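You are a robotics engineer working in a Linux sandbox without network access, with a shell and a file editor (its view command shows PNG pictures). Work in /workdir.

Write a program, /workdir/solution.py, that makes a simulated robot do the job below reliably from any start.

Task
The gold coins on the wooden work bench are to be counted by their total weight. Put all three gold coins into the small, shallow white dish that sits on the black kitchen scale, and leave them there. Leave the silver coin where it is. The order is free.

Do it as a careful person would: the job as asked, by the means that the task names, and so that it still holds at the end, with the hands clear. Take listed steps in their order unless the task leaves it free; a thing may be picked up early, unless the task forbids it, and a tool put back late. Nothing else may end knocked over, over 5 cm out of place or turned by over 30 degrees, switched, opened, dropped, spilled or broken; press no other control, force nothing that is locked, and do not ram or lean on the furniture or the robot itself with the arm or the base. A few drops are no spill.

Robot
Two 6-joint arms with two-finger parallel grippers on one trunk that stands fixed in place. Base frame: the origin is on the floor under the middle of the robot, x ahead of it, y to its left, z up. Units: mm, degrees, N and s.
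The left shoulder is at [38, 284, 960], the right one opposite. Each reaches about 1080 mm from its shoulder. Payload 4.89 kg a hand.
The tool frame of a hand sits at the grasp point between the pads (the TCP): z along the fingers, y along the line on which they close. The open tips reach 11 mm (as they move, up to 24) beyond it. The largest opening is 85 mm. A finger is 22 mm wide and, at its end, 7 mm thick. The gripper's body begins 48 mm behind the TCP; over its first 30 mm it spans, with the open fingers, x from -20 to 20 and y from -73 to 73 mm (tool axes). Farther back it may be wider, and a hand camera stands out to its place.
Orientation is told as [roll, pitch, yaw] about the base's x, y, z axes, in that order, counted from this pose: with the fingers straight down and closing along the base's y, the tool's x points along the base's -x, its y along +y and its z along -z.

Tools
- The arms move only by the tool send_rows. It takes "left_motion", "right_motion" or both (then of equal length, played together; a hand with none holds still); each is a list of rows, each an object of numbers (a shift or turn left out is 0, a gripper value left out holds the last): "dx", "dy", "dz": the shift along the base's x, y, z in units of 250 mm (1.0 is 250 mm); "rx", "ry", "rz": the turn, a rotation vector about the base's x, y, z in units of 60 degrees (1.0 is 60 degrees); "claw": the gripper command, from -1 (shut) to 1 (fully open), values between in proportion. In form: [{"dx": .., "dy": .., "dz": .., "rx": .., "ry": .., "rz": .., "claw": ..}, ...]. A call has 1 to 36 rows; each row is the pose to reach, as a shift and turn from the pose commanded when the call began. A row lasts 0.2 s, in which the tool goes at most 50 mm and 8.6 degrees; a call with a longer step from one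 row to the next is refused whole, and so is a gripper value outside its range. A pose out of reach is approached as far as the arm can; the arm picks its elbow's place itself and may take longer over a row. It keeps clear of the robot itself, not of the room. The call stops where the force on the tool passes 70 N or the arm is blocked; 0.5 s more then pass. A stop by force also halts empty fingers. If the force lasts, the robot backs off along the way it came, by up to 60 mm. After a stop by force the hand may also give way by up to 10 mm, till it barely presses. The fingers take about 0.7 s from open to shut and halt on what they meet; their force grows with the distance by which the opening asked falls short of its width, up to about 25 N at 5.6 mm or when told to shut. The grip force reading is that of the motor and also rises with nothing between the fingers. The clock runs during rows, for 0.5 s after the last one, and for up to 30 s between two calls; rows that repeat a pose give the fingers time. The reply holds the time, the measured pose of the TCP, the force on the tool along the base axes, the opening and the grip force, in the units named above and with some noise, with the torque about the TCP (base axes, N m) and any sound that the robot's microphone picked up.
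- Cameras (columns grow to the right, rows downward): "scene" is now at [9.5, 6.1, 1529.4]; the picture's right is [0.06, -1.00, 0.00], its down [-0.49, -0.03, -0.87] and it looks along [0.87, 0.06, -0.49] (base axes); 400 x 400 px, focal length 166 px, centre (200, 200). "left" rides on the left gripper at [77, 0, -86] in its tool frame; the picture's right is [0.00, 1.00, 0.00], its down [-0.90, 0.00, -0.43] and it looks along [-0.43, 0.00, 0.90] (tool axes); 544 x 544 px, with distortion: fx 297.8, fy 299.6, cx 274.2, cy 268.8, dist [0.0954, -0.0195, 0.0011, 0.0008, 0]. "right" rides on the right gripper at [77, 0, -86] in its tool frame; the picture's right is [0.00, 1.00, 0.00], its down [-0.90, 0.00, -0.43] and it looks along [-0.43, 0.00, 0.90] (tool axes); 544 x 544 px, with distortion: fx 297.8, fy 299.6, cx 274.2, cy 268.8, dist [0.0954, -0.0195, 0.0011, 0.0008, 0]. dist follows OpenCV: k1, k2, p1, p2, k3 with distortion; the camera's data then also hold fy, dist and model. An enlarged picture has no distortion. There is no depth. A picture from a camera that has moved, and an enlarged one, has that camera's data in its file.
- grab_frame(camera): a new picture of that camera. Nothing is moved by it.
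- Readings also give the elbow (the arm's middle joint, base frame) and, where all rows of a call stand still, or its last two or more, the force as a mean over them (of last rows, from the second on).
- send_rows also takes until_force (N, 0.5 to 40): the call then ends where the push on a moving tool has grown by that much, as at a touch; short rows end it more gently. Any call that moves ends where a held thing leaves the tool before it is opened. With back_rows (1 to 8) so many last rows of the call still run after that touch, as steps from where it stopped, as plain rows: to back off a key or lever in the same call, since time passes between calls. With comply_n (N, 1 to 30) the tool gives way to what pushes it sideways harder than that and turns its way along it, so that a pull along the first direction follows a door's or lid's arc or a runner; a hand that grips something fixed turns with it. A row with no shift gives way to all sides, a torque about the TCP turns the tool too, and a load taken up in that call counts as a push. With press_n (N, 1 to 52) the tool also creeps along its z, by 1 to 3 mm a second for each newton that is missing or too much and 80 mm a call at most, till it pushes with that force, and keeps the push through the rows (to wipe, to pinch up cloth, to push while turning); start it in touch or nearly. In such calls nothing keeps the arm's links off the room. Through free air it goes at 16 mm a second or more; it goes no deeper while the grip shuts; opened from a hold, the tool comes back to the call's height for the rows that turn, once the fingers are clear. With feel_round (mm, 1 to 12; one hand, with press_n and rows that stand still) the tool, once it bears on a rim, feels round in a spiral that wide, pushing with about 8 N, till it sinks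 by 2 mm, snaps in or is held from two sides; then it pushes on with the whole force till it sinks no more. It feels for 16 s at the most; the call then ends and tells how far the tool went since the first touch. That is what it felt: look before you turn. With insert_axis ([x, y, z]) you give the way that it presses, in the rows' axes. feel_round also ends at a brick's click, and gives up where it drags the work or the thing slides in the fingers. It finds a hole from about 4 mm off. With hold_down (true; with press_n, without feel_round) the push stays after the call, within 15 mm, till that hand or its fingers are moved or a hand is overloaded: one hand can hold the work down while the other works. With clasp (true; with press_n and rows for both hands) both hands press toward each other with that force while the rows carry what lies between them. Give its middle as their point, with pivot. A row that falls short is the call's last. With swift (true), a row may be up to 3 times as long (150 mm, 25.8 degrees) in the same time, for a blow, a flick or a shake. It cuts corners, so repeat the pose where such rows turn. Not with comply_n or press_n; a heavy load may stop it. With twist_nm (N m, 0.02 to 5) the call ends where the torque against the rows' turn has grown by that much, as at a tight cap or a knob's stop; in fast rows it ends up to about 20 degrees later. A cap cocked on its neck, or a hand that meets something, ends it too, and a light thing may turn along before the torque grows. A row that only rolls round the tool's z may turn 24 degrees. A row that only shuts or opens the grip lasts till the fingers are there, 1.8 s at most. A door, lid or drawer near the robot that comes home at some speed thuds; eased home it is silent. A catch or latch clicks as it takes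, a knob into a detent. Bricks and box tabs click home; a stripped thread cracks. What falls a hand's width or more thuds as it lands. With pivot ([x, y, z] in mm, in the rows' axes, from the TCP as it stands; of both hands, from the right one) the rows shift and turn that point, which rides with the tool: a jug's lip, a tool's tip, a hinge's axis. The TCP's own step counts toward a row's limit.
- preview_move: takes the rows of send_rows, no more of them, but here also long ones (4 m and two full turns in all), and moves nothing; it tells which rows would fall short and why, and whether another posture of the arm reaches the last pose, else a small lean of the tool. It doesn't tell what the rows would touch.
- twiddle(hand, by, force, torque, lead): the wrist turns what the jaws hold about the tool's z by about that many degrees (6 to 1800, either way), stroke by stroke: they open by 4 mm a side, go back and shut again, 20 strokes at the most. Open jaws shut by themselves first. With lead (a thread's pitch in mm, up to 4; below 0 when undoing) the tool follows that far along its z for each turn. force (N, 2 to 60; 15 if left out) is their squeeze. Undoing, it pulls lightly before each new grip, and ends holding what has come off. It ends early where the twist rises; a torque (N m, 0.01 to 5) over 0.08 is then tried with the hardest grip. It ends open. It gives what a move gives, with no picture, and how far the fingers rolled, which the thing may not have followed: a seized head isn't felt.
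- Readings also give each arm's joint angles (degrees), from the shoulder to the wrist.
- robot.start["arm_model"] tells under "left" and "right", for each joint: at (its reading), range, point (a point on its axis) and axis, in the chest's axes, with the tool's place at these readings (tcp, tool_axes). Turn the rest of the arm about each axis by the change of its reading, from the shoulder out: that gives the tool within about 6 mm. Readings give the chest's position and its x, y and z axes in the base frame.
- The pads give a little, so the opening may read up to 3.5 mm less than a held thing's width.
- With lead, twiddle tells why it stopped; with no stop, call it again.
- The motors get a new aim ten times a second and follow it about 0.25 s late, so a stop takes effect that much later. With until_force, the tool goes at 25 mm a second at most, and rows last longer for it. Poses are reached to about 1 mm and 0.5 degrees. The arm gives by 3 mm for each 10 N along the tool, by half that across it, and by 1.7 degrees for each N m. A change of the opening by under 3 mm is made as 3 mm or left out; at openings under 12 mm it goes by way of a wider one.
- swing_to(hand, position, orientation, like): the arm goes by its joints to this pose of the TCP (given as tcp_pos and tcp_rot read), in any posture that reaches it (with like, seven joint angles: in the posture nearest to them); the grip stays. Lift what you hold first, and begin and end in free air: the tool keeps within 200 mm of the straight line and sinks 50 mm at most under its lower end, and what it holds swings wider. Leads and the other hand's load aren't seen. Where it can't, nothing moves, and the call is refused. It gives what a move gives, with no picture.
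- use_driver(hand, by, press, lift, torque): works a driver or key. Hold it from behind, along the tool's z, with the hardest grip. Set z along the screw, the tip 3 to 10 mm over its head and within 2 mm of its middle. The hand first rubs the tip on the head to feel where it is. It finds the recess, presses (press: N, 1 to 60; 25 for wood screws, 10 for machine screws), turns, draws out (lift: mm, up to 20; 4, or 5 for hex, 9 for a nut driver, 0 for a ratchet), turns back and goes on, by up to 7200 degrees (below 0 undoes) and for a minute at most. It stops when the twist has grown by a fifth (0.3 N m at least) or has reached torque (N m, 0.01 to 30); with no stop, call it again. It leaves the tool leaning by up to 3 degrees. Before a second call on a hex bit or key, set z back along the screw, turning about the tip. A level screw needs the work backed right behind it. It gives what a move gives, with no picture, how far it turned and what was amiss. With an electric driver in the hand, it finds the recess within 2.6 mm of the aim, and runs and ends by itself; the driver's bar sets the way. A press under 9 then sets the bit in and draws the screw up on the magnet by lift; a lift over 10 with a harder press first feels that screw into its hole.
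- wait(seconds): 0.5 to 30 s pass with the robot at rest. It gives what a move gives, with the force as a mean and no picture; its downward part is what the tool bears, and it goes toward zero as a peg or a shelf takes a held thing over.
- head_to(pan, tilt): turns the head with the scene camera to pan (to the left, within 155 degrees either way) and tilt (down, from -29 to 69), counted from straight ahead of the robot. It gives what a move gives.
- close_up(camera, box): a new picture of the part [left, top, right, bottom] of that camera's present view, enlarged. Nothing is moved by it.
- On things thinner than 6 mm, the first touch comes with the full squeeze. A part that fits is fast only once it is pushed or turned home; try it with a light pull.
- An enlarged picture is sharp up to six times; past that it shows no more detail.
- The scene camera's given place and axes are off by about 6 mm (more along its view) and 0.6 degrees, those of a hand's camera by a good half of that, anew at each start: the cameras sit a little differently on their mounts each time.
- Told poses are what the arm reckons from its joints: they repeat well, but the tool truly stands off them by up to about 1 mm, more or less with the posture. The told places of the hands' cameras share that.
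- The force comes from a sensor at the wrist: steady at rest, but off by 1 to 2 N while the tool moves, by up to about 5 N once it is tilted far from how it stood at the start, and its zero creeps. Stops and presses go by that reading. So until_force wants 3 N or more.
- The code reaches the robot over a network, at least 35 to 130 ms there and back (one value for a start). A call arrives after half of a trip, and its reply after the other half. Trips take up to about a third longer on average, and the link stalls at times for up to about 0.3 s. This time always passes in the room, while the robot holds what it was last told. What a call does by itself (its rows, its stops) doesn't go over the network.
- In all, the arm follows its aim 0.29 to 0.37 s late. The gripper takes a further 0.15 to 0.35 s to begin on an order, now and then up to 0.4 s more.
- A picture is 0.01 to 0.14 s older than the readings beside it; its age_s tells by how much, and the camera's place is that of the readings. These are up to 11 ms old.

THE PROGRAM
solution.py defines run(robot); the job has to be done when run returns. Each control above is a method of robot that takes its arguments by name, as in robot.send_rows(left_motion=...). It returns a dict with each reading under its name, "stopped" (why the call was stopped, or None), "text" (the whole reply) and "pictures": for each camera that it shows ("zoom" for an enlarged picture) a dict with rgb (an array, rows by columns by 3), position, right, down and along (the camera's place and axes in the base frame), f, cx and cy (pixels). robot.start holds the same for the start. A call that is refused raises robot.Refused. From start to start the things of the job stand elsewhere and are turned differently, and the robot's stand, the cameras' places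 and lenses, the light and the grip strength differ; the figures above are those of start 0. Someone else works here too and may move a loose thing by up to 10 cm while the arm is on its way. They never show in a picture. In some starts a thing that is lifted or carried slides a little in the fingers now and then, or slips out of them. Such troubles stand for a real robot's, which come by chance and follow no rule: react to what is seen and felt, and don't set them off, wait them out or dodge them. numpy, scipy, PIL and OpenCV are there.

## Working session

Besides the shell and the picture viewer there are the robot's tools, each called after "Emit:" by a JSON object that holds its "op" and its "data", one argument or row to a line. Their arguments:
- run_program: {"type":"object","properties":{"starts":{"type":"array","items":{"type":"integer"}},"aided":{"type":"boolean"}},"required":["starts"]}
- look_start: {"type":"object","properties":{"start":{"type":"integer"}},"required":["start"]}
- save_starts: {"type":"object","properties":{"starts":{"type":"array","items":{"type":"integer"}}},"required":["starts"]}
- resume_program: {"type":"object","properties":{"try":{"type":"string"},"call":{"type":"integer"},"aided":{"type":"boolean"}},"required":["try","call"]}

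Start 0 reads:
time_s: 0.0
left_tcp_pos: [519.4, 211.5, 1126.2]
left_tcp_rot: [0.0, -0.1, 0.0]
left_force: [0.0, 0.0, 0.0]
left_wrist_torque: [0.0, 0.0, 0.0]
left_finger_gap: 85.3
left_finger_force: 0.1
left_joint angles: [9.0, -0.7, 0.0, 93.2, 92.6, 90.0, 9.0]
left_elbow: [53.0, 414.0, 1385.0]
right_tcp_pos: [514.3, -223.2, 1148.9]
right_tcp_rot: [0.0, 0.0, 0.0]
right_force: [0.0, 0.0, 0.0]
right_wrist_torque: [0.0, 0.0, 0.0]
right_finger_gap: 85.3
right_finger_force: 0.2
right_joint angles: [7.7, -2.1, 0.0, 91.1, 89.1, 90.0, 7.7]
right_elbow: [44.0, -414.9, 1384.9]
chest position: [0.0, 0.1, 959.8]
chest axes: [[1.0, -0.0002, 0.0], [0.0002, 1.0, 0.0], [0.0, 0.0, 1.0]]
head pan, tilt: [3.7, 29.6]
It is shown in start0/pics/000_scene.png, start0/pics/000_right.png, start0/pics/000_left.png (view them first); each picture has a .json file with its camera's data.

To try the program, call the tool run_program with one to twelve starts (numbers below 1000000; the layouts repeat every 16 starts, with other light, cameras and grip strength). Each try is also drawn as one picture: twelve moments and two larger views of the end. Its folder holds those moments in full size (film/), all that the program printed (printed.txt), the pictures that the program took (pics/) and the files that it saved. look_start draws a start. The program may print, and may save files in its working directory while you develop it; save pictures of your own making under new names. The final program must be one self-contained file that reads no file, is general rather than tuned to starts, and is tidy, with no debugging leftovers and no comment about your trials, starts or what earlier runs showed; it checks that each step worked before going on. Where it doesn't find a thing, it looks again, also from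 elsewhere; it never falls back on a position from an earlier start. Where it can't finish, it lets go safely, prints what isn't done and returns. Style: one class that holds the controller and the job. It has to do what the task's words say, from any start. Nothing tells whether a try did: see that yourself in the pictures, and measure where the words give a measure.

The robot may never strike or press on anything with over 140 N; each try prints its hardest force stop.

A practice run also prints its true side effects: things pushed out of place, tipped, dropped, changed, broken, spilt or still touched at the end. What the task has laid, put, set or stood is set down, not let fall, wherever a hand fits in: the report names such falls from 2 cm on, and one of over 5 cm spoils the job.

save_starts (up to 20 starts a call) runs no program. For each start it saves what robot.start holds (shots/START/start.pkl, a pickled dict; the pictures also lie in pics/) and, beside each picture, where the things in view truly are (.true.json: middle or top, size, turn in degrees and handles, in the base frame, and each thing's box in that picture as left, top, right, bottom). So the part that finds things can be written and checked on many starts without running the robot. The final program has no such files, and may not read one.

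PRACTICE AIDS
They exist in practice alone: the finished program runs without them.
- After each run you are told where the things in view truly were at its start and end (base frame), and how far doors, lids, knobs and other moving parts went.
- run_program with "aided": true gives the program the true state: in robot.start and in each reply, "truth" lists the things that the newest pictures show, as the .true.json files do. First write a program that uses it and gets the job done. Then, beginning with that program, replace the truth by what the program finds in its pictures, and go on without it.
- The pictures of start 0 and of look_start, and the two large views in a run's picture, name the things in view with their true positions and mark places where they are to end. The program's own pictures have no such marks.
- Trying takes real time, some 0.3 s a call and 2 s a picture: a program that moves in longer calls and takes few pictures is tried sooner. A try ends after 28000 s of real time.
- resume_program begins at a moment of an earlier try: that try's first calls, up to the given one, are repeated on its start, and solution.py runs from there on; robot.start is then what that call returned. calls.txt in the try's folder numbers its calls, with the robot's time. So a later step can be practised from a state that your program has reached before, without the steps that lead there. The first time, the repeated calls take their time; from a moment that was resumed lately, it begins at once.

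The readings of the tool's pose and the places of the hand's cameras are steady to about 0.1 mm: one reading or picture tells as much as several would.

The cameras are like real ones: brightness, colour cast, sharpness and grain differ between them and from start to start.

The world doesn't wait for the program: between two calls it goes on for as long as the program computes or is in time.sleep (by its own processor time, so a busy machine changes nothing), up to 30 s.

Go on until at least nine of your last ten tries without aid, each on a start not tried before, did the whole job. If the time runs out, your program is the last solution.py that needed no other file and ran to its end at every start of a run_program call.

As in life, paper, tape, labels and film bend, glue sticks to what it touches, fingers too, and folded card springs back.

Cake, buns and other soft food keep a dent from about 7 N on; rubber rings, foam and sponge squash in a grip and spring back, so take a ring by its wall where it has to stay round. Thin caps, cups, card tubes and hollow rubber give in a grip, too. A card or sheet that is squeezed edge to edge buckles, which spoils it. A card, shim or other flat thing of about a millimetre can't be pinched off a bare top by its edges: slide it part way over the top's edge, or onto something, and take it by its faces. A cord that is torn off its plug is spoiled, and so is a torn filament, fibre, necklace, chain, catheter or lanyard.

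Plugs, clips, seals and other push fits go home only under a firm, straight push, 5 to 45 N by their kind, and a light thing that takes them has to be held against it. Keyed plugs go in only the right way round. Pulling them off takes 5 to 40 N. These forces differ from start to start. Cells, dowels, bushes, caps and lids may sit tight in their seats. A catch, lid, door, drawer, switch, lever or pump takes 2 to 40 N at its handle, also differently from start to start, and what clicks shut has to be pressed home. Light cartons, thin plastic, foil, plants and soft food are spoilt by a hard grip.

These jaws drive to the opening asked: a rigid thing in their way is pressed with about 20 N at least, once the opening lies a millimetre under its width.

```bash
cd /workdir; ls -laR . | head -50; for f in start0/pics/*.json; do echo $f; cat $f; echo; done; nproc; free -g; python3 -c "import cv2, scipy, numpy, sys; print(cv2.__version__, scipy.__version__, numpy.__version__, sys.version)"
```

```text
.:
total 16
drwxr-xr-x  4 agent agent 4096 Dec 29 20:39 .
drwxr-xr-x 22 root  root  4096 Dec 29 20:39 ..
drwxr-xr-x  2 agent agent 4096 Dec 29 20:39 pics
drwxr-xr-x  3 agent agent 4096 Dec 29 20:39 start0

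./pics:
total 8
drwxr-xr-x 2 agent agent 4096 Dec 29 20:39 .
drwxr-xr-x 4 agent agent 4096 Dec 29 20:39 ..

./start0:
total 12
drwxr-xr-x 3 agent agent 4096 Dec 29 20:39 .
drwxr-xr-x 4 agent agent 4096 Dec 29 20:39 ..
drwxr-xr-x 2 agent agent 4096 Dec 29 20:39 pics

./start0/pics:
total 1032
drwxr-xr-x 2 agent agent   4096 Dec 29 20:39 .
drwxr-xr-x 3 agent agent   4096 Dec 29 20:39 ..
-rw-r--r-- 1 agent agent    267 Jan  1  1970 000_left.json
-rw-r--r-- 1 agent agent 349527 Jan  1  1970 000_left.png
-rw-r--r-- 1 agent agent    272 Jan  1  1970 000_right.json
-rw-r--r-- 1 agent agent 387933 Jan  1  1970 000_right.png
-rw-r--r-- 1 agent agent    191 Jan  1  1970 000_scene.json
-rw-r--r-- 1 agent agent 291090 Jan  1  1970 000_scene.png
start0/pics/000_left.json
{"position": [442.7, 211.8, 1211.8], "right": [0.0001, 1.0, 0.0011], "down": [0.9028, -0.0005, 0.43], "along": [0.43, 0.0009, -0.9028], "f": 297.8, "cx": 274.2, "cy": 268.8, "fy": 299.6, "dist": [0.0954, -0.0195, 0.0011, 0.0008, 0], "model": "radial", "age_s": 0.025}
start0/pics/000_right.json
{"position": [437.2, -223.1, 1235.2], "right": [0.0009, 1.0, 0.0012], "down": [0.9033, -0.0012, 0.4292], "along": [0.4292, 0.0007, -0.9033], "f": 297.8, "cx": 274.2, "cy": 268.8, "fy": 299.6, "dist": [0.0954, -0.0195, 0.0011, 0.0008, 0], "model": "radial", "age_s": 0.021}
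start0/pics/000_scene.json
{"position": [9.5, 6.1, 1529.4], "right": [0.0636, -0.998, 0.0], "down": [-0.4931, -0.0315, -0.8694], "along": [0.8676, 0.0553, -0.4941], "f": 166.2, "cx": 200.0, "cy": 200.0, "age_s": 0.039}
2
               total        used        free      shared  buff/cache   available
Mem:               3           0           3           0           0           3
Swap:              0           0           0
4.12.0 1.16.1 2.3.5 3.13.15 (main, Aug  5 2026, 12:25:43) [GCC 15.3.0]
```

View /workdir/start0/pics/000_scene.png

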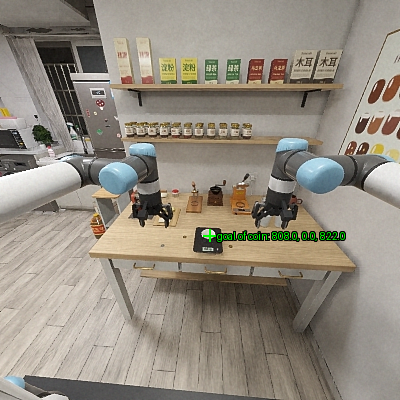

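View /workdir/start0/pics/000_right.png

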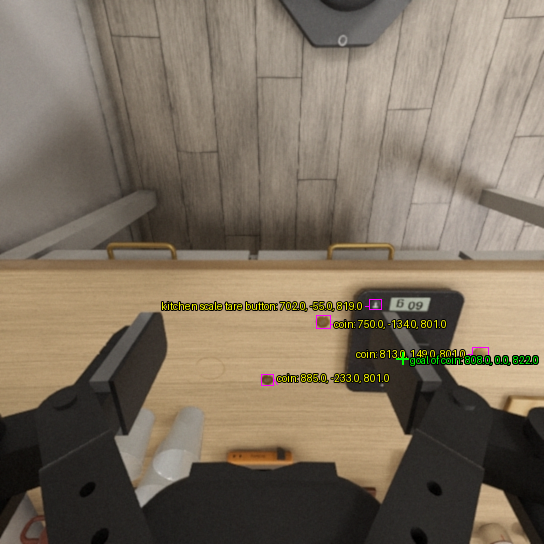

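View /workdir/start0/pics/000_left.png

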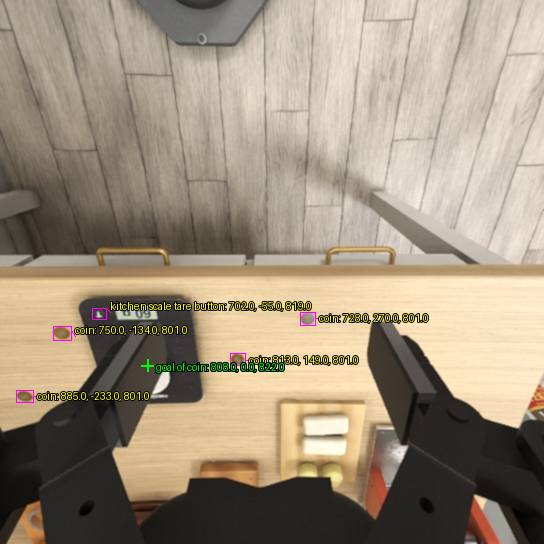

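Emit:
{"op": "save_starts", "data": {
  "starts": [0,1,2,3,4,5,6,7,8,9,10,11,12,13,14,15]
}}

```text
shots/0: start.pkl, pics/000_scene.true.json, pics/000_right.true.json, pics/000_left.true.json
shots/1: start.pkl, pics/000_scene.true.json, pics/000_right.true.json, pics/000_left.true.json
shots/2: start.pkl, pics/000_scene.true.json, pics/000_right.true.json, pics/000_left.true.json
shots/3: start.pkl, pics/000_scene.true.json, pics/000_right.true.json, pics/000_left.true.json
shots/4: start.pkl, pics/000_scene.true.json, pics/000_right.true.json, pics/000_left.true.json
shots/5: start.pkl, pics/000_scene.true.json, pics/000_right.true.json, pics/000_left.true.json
shots/6: start.pkl, pics/000_scene.true.json, pics/000_right.true.json, pics/000_left.true.json
shots/7: start.pkl, pics/000_scene.true.json, pics/000_right.true.json, pics/000_left.true.json
shots/8: start.pkl, pics/000_scene.true.json, pics/000_right.true.json, pics/000_left.true.json
shots/9: start.pkl, pics/000_scene.true.json, pics/000_right.true.json, pics/000_left.true.json
shots/10: start.pkl, pics/000_scene.true.json, pics/000_right.true.json, pics/000_left.true.json
shots/11: start.pkl, pics/000_scene.true.json, pics/000_right.true.json, pics/000_left.true.json
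shots/12: start.pkl, pics/000_scene.true.json, pics/000_right.true.json, pics/000_left.true.json
shots/13: start.pkl, pics/000_scene.true.json, pics/000_right.true.json, pics/000_left.true.json
shots/14: start.pkl, pics/000_scene.true.json, pics/000_right.true.json, pics/000_left.true.json
shots/15: start.pkl, pics/000_scene.true.json, pics/000_right.true.json, pics/000_left.true.json
```

```bash
cd /workdir; ls -R shots/0; for c in scene left right; do cat shots/0/pics/000_$c.true.json; echo; done; python3 -c "
import pickle
d=pickle.load(open('shots/0/start.pkl','rb'))
for k,v in d.items():
    if k=='pictures':
        for c,p in v.items(): print(c,{a:(b if a!='rgb' else b.shape) for a,b in p.items()})
    else: print(k,repr(v))
"
```

```text
shots/0:
pics
start.pkl

shots/0/pics:
000_left.json
000_left.png
000_left.true.json
000_right.json
000_right.png
000_right.true.json
000_scene.json
000_scene.png
000_scene.true.json
{"time_s": 0.0, "things": [{"name": "coin", "centre": [750.0, -134.0, 801.0], "size": [25.0, 25.0, 2.0], "yaw": -146.0, "tilt": 0, "foot_top_z": [800.0, 802.0]}, {"name": "cake dish", "top": [808.0, 0.0, 822.0], "size": [39.0, 39.0], "yaw": -90.0}, {"name": "coin", "centre": [813.0, 149.0, 801.0], "size": [25.0, 25.0, 2.0], "yaw": 116.0, "tilt": 0, "foot_top_z": [800.0, 802.0]}, {"name": "coin", "centre": [885.0, -233.0, 801.0], "size": [25.0, 25.0, 2.0], "yaw": 12.0, "tilt": 0, "foot_top_z": [800.0, 802.0]}, {"name": "coin", "centre": [728.0, 270.0, 801.0], "size": [25.0, 25.0, 2.0], "yaw": -90.0, "tilt": 0, "foot_top_z": [800.0, 802.0]}, {"name": "kitchen scale tare button", "centre": [702.0, -55.0, 819.0], "handles": [[702.0, -55.0, 821.0]], "moves": "slides", "axis": [0.0, 0.0, -1.0], "now": -0.0, "shut_open": [0.0, 2.0]}]}
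{"time_s": 0.0, "things": [{"name": "coin", "centre": [750.0, -134.0, 801.0], "size": [25.0, 25.0, 2.0], "yaw": -146.0, "tilt": 0, "foot_top_z": [800.0, 802.0], "box": [53, 326, 71, 340]}, {"name": "cake dish", "top": [808.0, 0.0, 822.0], "size": [39.0, 39.0], "yaw": -90.0}, {"name": "coin", "centre": [813.0, 149.0, 801.0], "size": [25.0, 25.0, 2.0], "yaw": 116.0, "tilt": 0, "foot_top_z": [800.0, 802.0], "box": [230, 353, 245, 365]}, {"name": "coin", "centre": [885.0, -233.0, 801.0], "size": [25.0, 25.0, 2.0], "yaw": 12.0, "tilt": 0, "foot_top_z": [800.0, 802.0], "box": [16, 390, 33, 402]}, {"name": "coin", "centre": [728.0, 270.0, 801.0], "size": [25.0, 25.0, 2.0], "yaw": -90.0, "tilt": 0, "foot_top_z": [800.0, 802.0], "box": [300, 312, 315, 325]}, {"name": "kitchen scale tare button", "centre": [702.0, -55.0, 819.0], "handles": [[702.0, -55.0, 821.0]], "moves": "slides", "axis": [0.0, 0.0, -1.0], "now": -0.0, "shut_open": [0.0, 2.0], "box": [92, 308, 106, 319]}]}
{"time_s": 0.0, "things": [{"name": "coin", "centre": [750.0, -134.0, 801.0], "size": [25.0, 25.0, 2.0], "yaw": -146.0, "tilt": 0, "foot_top_z": [800.0, 802.0], "box": [316, 315, 330, 328]}, {"name": "cake dish", "top": [808.0, 0.0, 822.0], "size": [39.0, 39.0], "yaw": -90.0}, {"name": "coin", "centre": [813.0, 149.0, 801.0], "size": [25.0, 25.0, 2.0], "yaw": 116.0, "tilt": 0, "foot_top_z": [800.0, 802.0], "box": [472, 347, 488, 359]}, {"name": "coin", "centre": [885.0, -233.0, 801.0], "size": [25.0, 25.0, 2.0], "yaw": 12.0, "tilt": 0, "foot_top_z": [800.0, 802.0], "box": [261, 374, 273, 385]}, {"name": "coin", "centre": [728.0, 270.0, 801.0], "size": [25.0, 25.0, 2.0], "yaw": -90.0, "tilt": 0, "foot_top_z": [800.0, 802.0]}, {"name": "kitchen scale tare button", "centre": [702.0, -55.0, 819.0], "handles": [[702.0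, -55.0, 821.0]], "moves": "slides", "axis": [0.0, 0.0, -1.0], "now": -0.0, "shut_open": [0.0, 2.0], "box": [369, 299, 381, 309]}]}
stopped None
text 'time_s: 0.0\nleft_tcp_pos: [519.4, 211.5, 1126.2]\nleft_tcp_rot: [0.0, -0.1, 0.0]\nleft_force: [0.0, 0.0, 0.0]\nleft_wrist_torque: [0.0, 0.0, 0.0]\nleft_finger_gap: 85.3\nleft_finger_force: 0.1\nleft_joint angles: [9.0, -0.7, 0.0, 93.2, 92.6, 90.0, 9.0]\nleft_elbow: [53.0, 414.0, 1385.0]\nright_tcp_pos: [514.3, -223.2, 1148.9]\nright_tcp_rot: [0.0, 0.0, 0.0]\nright_force: [0.0, 0.0, 0.0]\nright_wrist_torque: [0.0, 0.0, 0.0]\nright_finger_gap: 85.3\nright_finger_force: 0.2\nright_joint angles: [7.7, -2.1, 0.0, 91.1, 89.1, 90.0, 7.7]\nright_elbow: [44.0, -414.9, 1384.9]\nchest position: [0.0, 0.1, 959.8]\nchest axes: [[1.0, -0.0002, 0.0], [0.0002, 1.0, 0.0], [0.0, 0.0, 1.0]]\nhead pan, tilt: [3.7, 29.6]'
time_s 0.0
left_tcp_pos [519.4, 211.5, 1126.2]
left_tcp_rot [0.0, -0.1, 0.0]
left_force [0.0, 0.0, 0.0]
left_wrist_torque [0.0, 0.0, 0.0]
left_finger_gap 85.3
left_finger_force 0.1
left_joint angles [9.0, -0.7, 0.0, 93.2, 92.6, 90.0, 9.0]
left_elbow [53.0, 414.0, 1385.0]
right_tcp_pos [514.3, -223.2, 1148.9]
right_tcp_rot [0.0, 0.0, 0.0]
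right_force [0.0, 0.0, 0.0]
right_wrist_torque [0.0, 0.0, 0.0]
right_finger_gap 85.3
right_finger_force 0.2
right_joint angles [7.7, -2.1, 0.0, 91.1, 89.1, 90.0, 7.7]
right_elbow [44.0, -414.9, 1384.9]
chest position [0.0, 0.1, 959.8]
chest axes [[1.0, -0.0002, 0.0], [0.0002, 1.0, 0.0], [0.0, 0.0, 1.0]]
head pan, tilt [3.7, 29.6]
scene {'position': array([   9.5,    6.1, 1529.4]), 'right': array([ 0.0636, -0.998 ,  0.    ]), 'down': array([-0.4931, -0.0315, -0.8694]), 'along': array([ 0.8676,  0.0553, -0.4941]), 'f': 166.2, 'cx': 200.0, 'cy': 200.0, 'age_s': 0.039, 'rgb': (400, 400, 3)}
right {'position': array([ 437.2, -223.1, 1235.2]), 'right': array([9.0e-04, 1.0e+00, 1.2e-03]), 'down': array([ 0.9033, -0.0012,  0.4292]), 'along': array([ 4.292e-01,  7.000e-04, -9.033e-01]), 'f': 297.8, 'cx': 274.2, 'cy': 268.8, 'fy': 299.6, 'dist': array([ 0.0954, -0.0195,  0.0011,  0.0008,  0.    ]), 'model': 'radial', 'age_s': 0.021, 'rgb': (544, 544, 3)}
left {'position': array([ 442.7,  211.8, 1211.8]), 'right': array([1.0e-04, 1.0e+00, 1.1e-03]), 'down': array([ 9.028e-01, -5.000e-04,  4.300e-01]), 'along': array([ 4.300e-01,  9.000e-04, -9.028e-01]), 'f': 297.8, 'cx': 274.2, 'cy': 268.8, 'fy': 299.6, 'dist': array([ 0.0954, -0.0195,  0.0011,  0.0008,  0.    ]), 'model': 'radial', 'age_s': 0.025, 'rgb': (544, 544, 3)}
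arm_model {'left': {'at': [9.01, -0.75, 0.0, 93.22, 92.56, 90.02, 9.02], 'range': [[-170.0, 170.0], [-95.0, 112.0], [0.0, 0.0], [2.0, 164.0], [-66.0, 273.0], [-170.0, 170.0], [-175.0, 175.0]], 'point': [[60.0, 420.0, 0.0], [38.4, 283.7, 0.0], [38.4, 283.7, 0.0], [53.4, 414.0, 425.0], [440.2, 352.6, 408.1], [420.3, 227.2, 408.1], [519.2, 211.5, 308.2]], 'axis': [[0.0, 0.0, -1.0], [0.1566, 0.9877, 0.0], [0.0, 0.0, 0.0], [0.1566, 0.9877, 0.0], [-0.1566, -0.9877, 0.0], [0.9877, -0.1566, 0.0015], [-0.0016, -0.0001, 1.0]], 'slides': [False, False, False, False, False, False, False], 'tcp': [519.5, 211.5, 166.2], 'tool_axes': [[-1.0, -0.0001, -0.0016], [-0.0001, 1.0, 0.0001], [0.0016, 0.0001, -1.0]]}, 'right': {'at': [7.71, -2.07, 0.0, 91.14, 89.11, 89.99, 7.75], 'range': [[-170.0, 170.0], [-95.0, 112.0], [0.0, 0.0], [2.0, 164.0], [-66.0, 273.0], [-170.0, 170.0], [-175.0, 175.0]], 'point': [[60.0, -420.0, 0.0], [41.5, -283.2, 0.0], [41.5, -283.2, 0.0], [43.9, -415.1, 424.7], [432.3, -362.5, 431.1], [415.2, -236.7, 431.1], [514.4, -223.2, 331.1]], 'axis': [[0.0, 0.0, 1.0], [-0.1342, 0.991, 0.0], [0.0, 0.0, 0.0], [-0.1342, 0.991, 0.0], [0.1342, -0.991, 0.0], [-0.991, -0.1342, -0.0005], [0.0005, 0.0002, -1.0]], 'slides': [False, False, False, False, False, False, False], 'tcp': [514.5, -223.2, 189.1], 'tool_axes': [[-1.0, 0.0007, -0.0005], [0.0007, 1.0, 0.0002], [0.0005, 0.0002, -1.0]]}}
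```

```bash
cd /workdir; python3 -c "
import pickle,json
for s in range(16):
    d=pickle.load(open(f'shots/{s}/start.pkl','rb'))
    print(s,d['left_tcp_pos'],d['left_tcp_rot'],d['right_tcp_pos'],d['right_tcp_rot'],d['chest position'],d['head pan, tilt'], d['pictures']['left']['f'], d['pictures']['left']['dist'],d['pictures']['scene']['f'],d['pictures']['scene']['rgb'].shape,d['pictures']['left']['rgb'].shape)
    seen=set()
    for c in ['scene','left','right']:
        t=json.load(open(f'shots/{s}/pics/000_{c}.true.json'))
        for th in t['things']:
            k=(th['name'],tuple(th.get('centre',th.get('top'))))
            if k in seen: continue
            seen.add(k)
            print('    ',k,th.get('size'),th.get('yaw'),th.get('foot_top_z'))
"
python3 -c "
from PIL import Image
for c,n in [('scene',400),('left',544),('right',544)]:
  for h in range(2):
    im=Image.new('RGB',(n*4,n*2))
    for i in range(8):
        im.paste(Image.open(f'/workdir/shots/{h*8+i}/pics/000_{c}.png').resize((n,n)),((i%4)*n,(i//4)*n))
    im.save(f'/tmp/m_{c}{h}.png')
"
```

```text
0 [519.4, 211.5, 1126.2] [0.0, -0.1, 0.0] [514.3, -223.2, 1148.9] [0.0, 0.0, 0.0] [0.0, 0.1, 959.8] [3.7, 29.6] 297.8 [ 0.0954 -0.0195  0.0011  0.0008  0.    ] 166.2 (400, 400, 3) (544, 544, 3)
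     ('coin', (750.0, -134.0, 801.0)) [25.0, 25.0, 2.0] -146.0 [800.0, 802.0]
     ('cake dish', (808.0, 0.0, 822.0)) [39.0, 39.0] -90.0 None
     ('coin', (813.0, 149.0, 801.0)) [25.0, 25.0, 2.0] 116.0 [800.0, 802.0]
     ('coin', (885.0, -233.0, 801.0)) [25.0, 25.0, 2.0] 12.0 [800.0, 802.0]
     ('coin', (728.0, 270.0, 801.0)) [25.0, 25.0, 2.0] -90.0 [800.0, 802.0]
     ('kitchen scale tare button', (702.0, -55.0, 819.0)) None None None
1 [616.8, 152.3, 1098.1] [0.0, -0.1, 0.0] [623.2, -367.8, 1071.4] [-0.2, -0.1, 0.0] [-0.1, 0.2, 960.1] [-6.1, 33.3] 297.8 [ 0.0954 -0.0195  0.0011  0.0008  0.    ] 195.3 (400, 400, 3) (544, 544, 3)
     ('coin', (819.0, -270.0, 801.0)) [25.0, 25.0, 2.0] 46.0 [800.0, 802.0]
     ('cake dish', (920.0, -71.0, 822.0)) [39.0, 39.0] -90.0 None
     ('coin', (805.0, 67.0, 801.0)) [25.0, 25.0, 2.0] -95.0 [800.0, 802.0]
     ('coin', (912.0, -351.0, 801.0)) [25.0, 25.0, 2.0] -70.0 [800.0, 802.0]
     ('coin', (840.0, 199.0, 801.0)) [25.0, 25.0, 2.0] -90.0 [800.0, 802.0]
     ('kitchen scale tare button', (814.0, -126.0, 819.0)) None None None
2 [557.5, 321.9, 1149.4] [-0.1, 0.1, 0.0] [532.4, -175.6, 1090.4] [0.1, -0.1, 0.0] [-0.0, -0.1, 959.8] [0.5, 38.0] 297.8 [ 0.0954 -0.0195  0.0011  0.0008  0.    ] 173.0 (400, 400, 3) (544, 544, 3)
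     ('coin', (745.0, -63.0, 801.0)) [25.0, 25.0, 2.0] 90.0 [800.0, 802.0]
     ('cake dish', (870.0, 149.0, 822.0)) [39.0, 39.0] -90.0 None
     ('coin', (739.0, 386.0, 801.0)) [25.0, 25.0, 2.0] -33.0 [800.0, 802.0]
     ('coin', (869.0, -95.0, 801.0)) [25.0, 25.0, 2.0] 131.0 [800.0, 802.0]
     ('coin', (790.0, 419.0, 801.0)) [25.0, 25.0, 2.0] -90.0 [800.0, 802.0]
     ('kitchen scale tare button', (764.0, 94.0, 819.0)) None None None
3 [545.6, 128.1, 1111.9] [-0.1, 0.0, 0.0] [505.8, -329.8, 1101.0] [0.0, 0.0, 0.0] [-0.0, 0.0, 960.1] [-19.4, 45.1] 297.8 [ 0.0954 -0.0195  0.0011  0.0008  0.    ] 166.9 (400, 400, 3) (544, 544, 3)
     ('coin', (735.0, -321.0, 801.0)) [25.0, 25.0, 2.0] 19.0 [800.0, 802.0]
     ('cake dish', (870.0, -139.0, 822.0)) [39.0, 39.0] -90.0 None
     ('coin', (797.0, 56.0, 801.0)) [25.0, 25.0, 2.0] -157.0 [800.0, 802.0]
     ('coin', (890.0, -402.0, 801.0)) [25.0, 25.0, 2.0] -98.0 [800.0, 802.0]
     ('coin', (790.0, 131.0, 801.0)) [25.0, 25.0, 2.0] -90.0 [800.0, 802.0]
     ('kitchen scale tare button', (764.0, -194.0, 819.0)) None None None
4 [504.1, 245.6, 1064.8] [0.0, 0.0, 0.0] [561.1, -198.7, 1100.7] [0.0, 0.0, 0.0] [0.0, 0.0, 960.0] [1.8, 44.9] 297.8 [ 0.0954 -0.0195  0.0011  0.0008  0.    ] 171.3 (400, 400, 3) (544, 544, 3)
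     ('coin', (613.0, -113.0, 801.0)) [25.0, 25.0, 2.0] 10.0 [800.0, 802.0]
     ('cake dish', (752.0, 50.0, 822.0)) [39.0, 39.0] -90.0 None
     ('coin', (736.0, 271.0, 801.0)) [25.0, 25.0, 2.0] -165.0 [800.0, 802.0]
     ('coin', (786.0, -209.0, 801.0)) [25.0, 25.0, 2.0] 67.0 [800.0, 802.0]
     ('coin', (672.0, 320.0, 801.0)) [25.0, 25.0, 2.0] -90.0 [800.0, 802.0]
     ('kitchen scale tare button', (646.0, -5.0, 819.0)) None None None
     ('kitchen scale', (732.0, 50.0, 809.0)) [170.0, 220.0, 18.0] -90.0 [800.0, 818.0]
     ('sauce dish', (752.0, 50.0, 830.0)) [84.0, 84.0, 24.0] -90.0 [818.0, 842.0]
5 [591.2, 232.5, 1080.0] [0.0, 0.0, -0.1] [631.3, -255.6, 1112.7] [0.0, 0.0, 0.0] [0.0, 0.1, 960.0] [8.8, 31.2] 297.8 [ 0.0954 -0.0195  0.0011  0.0008  0.    ] 178.6 (400, 400, 3) (544, 544, 3)
     ('coin', (731.0, -49.0, 801.0)) [25.0, 25.0, 2.0] 149.0 [800.0, 802.0]
     ('cake dish', (920.0, 7.0, 822.0)) [39.0, 39.0] -90.0 None
     ('coin', (754.0, 133.0, 801.0)) [25.0, 25.0, 2.0] -126.0 [800.0, 802.0]
     ('coin', (860.0, -223.0, 801.0)) [25.0, 25.0, 2.0] -100.0 [800.0, 802.0]
     ('coin', (840.0, 277.0, 801.0)) [25.0, 25.0, 2.0] -90.0 [800.0, 802.0]
     ('kitchen scale tare button', (814.0, -48.0, 819.0)) None None None
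6 [534.3, 169.3, 1139.0] [0.0, 0.0, 0.0] [548.3, -342.2, 1055.4] [0.0, 0.0, 0.0] [0.0, 0.0, 959.9] [6.7, 41.6] 297.8 [ 0.0954 -0.0195  0.0011  0.0008  0.    ] 160.7 (400, 400, 3) (544, 544, 3)
     ('coin', (738.0, -205.0, 801.0)) [25.0, 25.0, 2.0] 35.0 [800.0, 802.0]
     ('cake dish', (870.0, -27.0, 822.0)) [39.0, 39.0] -90.0 None
     ('coin', (682.0, 182.0, 801.0)) [25.0, 25.0, 2.0] 172.0 [800.0, 802.0]
     ('coin', (875.0, -288.0, 801.0)) [25.0, 25.0, 2.0] -108.0 [800.0, 802.0]
     ('kitchen scale tare button', (764.0, -82.0, 819.0)) None None None
     ('coin', (790.0, 243.0, 801.0)) [25.0, 25.0, 2.0] -90.0 [800.0, 802.0]
7 [548.9, 113.1, 1081.7] [0.0, 0.0, 0.0] [468.1, -308.3, 1131.9] [0.1, 0.0, 0.0] [0.1, -0.2, 960.3] [-11.4, 47.0] 297.8 [ 0.0954 -0.0195  0.0011  0.0008  0.    ] 158.6 (400, 400, 3) (544, 544, 3)
     ('coin', (743.0, -332.0, 801.0)) [25.0, 25.0, 2.0] 74.0 [800.0, 802.0]
     ('cake dish', (920.0, -99.0, 822.0)) [39.0, 39.0] -90.0 None
     ('coin', (739.0, 131.0, 801.0)) [25.0, 25.0, 2.0] 50.0 [800.0, 802.0]
     ('coin', (868.0, -373.0, 801.0)) [25.0, 25.0, 2.0] -78.0 [800.0, 802.0]
     ('coin', (840.0, 171.0, 801.0)) [25.0, 25.0, 2.0] -90.0 [800.0, 802.0]
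     ('air conditioner panel colder button', (407.0, -735.0, 1192.0)) None None None
     ('air conditioner panel power button', (370.0, -735.0, 1192.0)) None None None
8 [533.5, 172.2, 1154.1] [0.0, 0.0, 0.0] [566.1, -404.0, 1086.3] [0.0, 0.0, 0.0] [0.1, 0.0, 960.1] [-3.9, 32.3] 297.8 [ 0.0954 -0.0195  0.0011  0.0008  0.    ] 205.4 (400, 400, 3) (544, 544, 3)
     ('coin', (680.0, -232.0, 801.0)) [25.0, 25.0, 2.0] 164.0 [800.0, 802.0]
     ('cake dish', (870.0, 17.0, 822.0)) [39.0, 39.0] -90.0 None
     ('coin', (714.0, 136.0, 801.0)) [25.0, 25.0, 2.0] -113.0 [800.0, 802.0]
     ('coin', (847.0, -326.0, 801.0)) [25.0, 25.0, 2.0] 124.0 [800.0, 802.0]
9 [612.3, 164.0, 1064.1] [0.0, 0.0, 0.0] [501.2, -251.5, 1150.3] [0.0, 0.0, 0.0] [0.1, -0.0, 959.9] [-6.1, 51.4] 297.8 [ 0.0954 -0.0195  0.0011  0.0008  0.    ] 198.6 (400, 400, 3) (544, 544, 3)
     ('coin', (712.0, -153.0, 801.0)) [25.0, 25.0, 2.0] -109.0 [800.0, 802.0]
     ('cake dish', (798.0, 50.0, 822.0)) [39.0, 39.0] -90.0 None
     ('coin', (666.0, 196.0, 801.0)) [25.0, 25.0, 2.0] -71.0 [800.0, 802.0]
     ('coin', (734.0, -239.0, 801.0)) [25.0, 25.0, 2.0] -21.0 [800.0, 802.0]
     ('kitchen scale tare button', (692.0, -5.0, 819.0)) None None None
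     ('sauce dish', (798.0, 50.0, 830.0)) [84.0, 84.0, 24.0] -90.0 [818.0, 842.0]
     ('kitchen scale', (778.0, 50.0, 809.0)) [170.0, 220.0, 18.0] -90.0 [800.0, 818.0]
     ('coin', (718.0, 320.0, 801.0)) [25.0, 25.0, 2.0] -90.0 [800.0, 802.0]
10 [520.9, 208.2, 1090.1] [0.0, 0.0, 0.0] [567.0, -262.7, 1128.0] [0.0, 0.0, 0.0] [0.1, -0.1, 960.0] [8.1, 33.4] 297.8 [ 0.0954 -0.0195  0.0011  0.0008  0.    ] 162.6 (400, 400, 3) (544, 544, 3)
     ('coin', (751.0, -210.0, 801.0)) [25.0, 25.0, 2.0] -78.0 [800.0, 802.0]
     ('cake dish', (920.0, 38.0, 822.0)) [39.0, 39.0] -90.0 None
     ('coin', (850.0, 221.0, 801.0)) [25.0, 25.0, 2.0] -113.0 [800.0, 802.0]
     ('coin', (896.0, -262.0, 801.0)) [25.0, 25.0, 2.0] -165.0 [800.0, 802.0]
     ('coin', (840.0, 308.0, 801.0)) [25.0, 25.0, 2.0] -90.0 [800.0, 802.0]
11 [485.7, 279.6, 1106.9] [0.0, 0.0, 0.0] [594.2, -198.0, 1054.3] [-0.1, 0.0, 0.1] [-0.0, 0.2, 960.0] [5.7, 39.4] 297.8 [ 0.0954 -0.0195  0.0011  0.0008  0.    ] 181.9 (400, 400, 3) (544, 544, 3)
     ('cake dish', (920.0, 153.0, 822.0)) [39.0, 39.0] -90.0 None
     ('coin', (723.0, 256.0, 801.0)) [25.0, 25.0, 2.0] -86.0 [800.0, 802.0]
     ('coin', (913.0, -191.0, 801.0)) [25.0, 25.0, 2.0] 71.0 [800.0, 802.0]
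     ('kitchen scale tare button', (814.0, 98.0, 819.0)) None None None
12 [578.3, 428.9, 1097.9] [0.0, -0.1, 0.0] [383.5, -282.0, 1068.0] [0.0, 0.0, 0.0] [-0.0, -0.1, 960.1] [7.2, 33.9] 297.8 [ 0.0954 -0.0195  0.0011  0.0008  0.    ] 206.1 (400, 400, 3) (544, 544, 3)
     ('coin', (686.0, 58.0, 801.0)) [25.0, 25.0, 2.0] 70.0 [800.0, 802.0]
     ('cake dish', (870.0, 203.0, 822.0)) [39.0, 39.0] -90.0 None
     ('coin', (798.0, 329.0, 801.0)) [25.0, 25.0, 2.0] 22.0 [800.0, 802.0]
     ('coin', (847.0, -50.0, 801.0)) [25.0, 25.0, 2.0] -119.0 [800.0, 802.0]
     ('coin', (790.0, 473.0, 801.0)) [25.0, 25.0, 2.0] -90.0 [800.0, 802.0]
     ('kitchen scale tare button', (764.0, 148.0, 819.0)) None None None
13 [540.6, 147.6, 1059.4] [0.0, 0.0, 0.0] [585.0, -309.3, 1085.7] [0.0, -0.1, 0.0] [-0.1, 0.2, 959.9] [-9.6, 50.3] 297.8 [ 0.0954 -0.0195  0.0011  0.0008  0.    ] 149.6 (400, 400, 3) (544, 544, 3)
     ('coin', (822.0, -180.0, 801.0)) [25.0, 25.0, 2.0] 111.0 [800.0, 802.0]
     ('cake dish', (870.0, 76.0, 822.0)) [39.0, 39.0] -90.0 None
     ('coin', (703.0, 203.0, 801.0)) [25.0, 25.0, 2.0] -149.0 [800.0, 802.0]
     ('coin', (838.0, -268.0, 801.0)) [25.0, 25.0, 2.0] 141.0 [800.0, 802.0]
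     ('kitchen scale tare button', (764.0, 21.0, 819.0)) None None None
     ('kitchen scale', (850.0, 76.0, 809.0)) [170.0, 220.0, 18.0] -90.0 [800.0, 818.0]
     ('sauce dish', (870.0, 76.0, 830.0)) [84.0, 84.0, 24.0] -90.0 [818.0, 842.0]
14 [667.5, 437.1, 1088.7] [0.0, 0.1, 0.0] [544.2, -133.8, 1069.1] [0.1, -0.1, 0.0] [0.1, -0.0, 959.9] [11.4, 49.9] 297.8 [ 0.0954 -0.0195  0.0011  0.0008  0.    ] 187.2 (400, 400, 3) (544, 544, 3)
     ('coin', (815.0, 0.0, 801.0)) [25.0, 25.0, 2.0] -154.0 [800.0, 802.0]
     ('cake dish', (870.0, 131.0, 822.0)) [39.0, 39.0] -90.0 None
     ('coin', (811.0, 332.0, 801.0)) [25.0, 25.0, 2.0] -127.0 [800.0, 802.0]
     ('coin', (878.0, -160.0, 801.0)) [25.0, 25.0, 2.0] -113.0 [800.0, 802.0]
     ('coin', (790.0, 401.0, 801.0)) [25.0, 25.0, 2.0] -90.0 [800.0, 802.0]
     ('stiff noodle dough bar', (950.0, 360.0, 821.0)) [85.0, 40.0, 18.0] -86.0 [812.0, 830.0]
     ('stiff noodle dough bar', (1005.0, 360.0, 821.0)) [85.0, 40.0, 18.0] -91.0 [812.0, 830.0]
15 [547.8, 304.6, 1103.6] [0.0, -0.1, -0.1] [362.7, -137.5, 1142.0] [0.2, 0.2, -0.1] [0.1, 0.1, 960.0] [-0.3, 46.1] 297.8 [ 0.0954 -0.0195  0.0011  0.0008  0.    ] 176.9 (400, 400, 3) (544, 544, 3)
     ('coin', (753.0, -80.0, 801.0)) [25.0, 25.0, 2.0] 15.0 [800.0, 802.0]
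     ('cake dish', (870.0, 41.0, 822.0)) [39.0, 39.0] -90.0 None
     ('coin', (779.0, 188.0, 801.0)) [25.0, 25.0, 2.0] -175.0 [800.0, 802.0]
     ('coin', (869.0, -114.0, 801.0)) [25.0, 25.0, 2.0] -174.0 [800.0, 802.0]
     ('coin', (790.0, 311.0, 801.0)) [25.0, 25.0, 2.0] -90.0 [800.0, 802.0]
```

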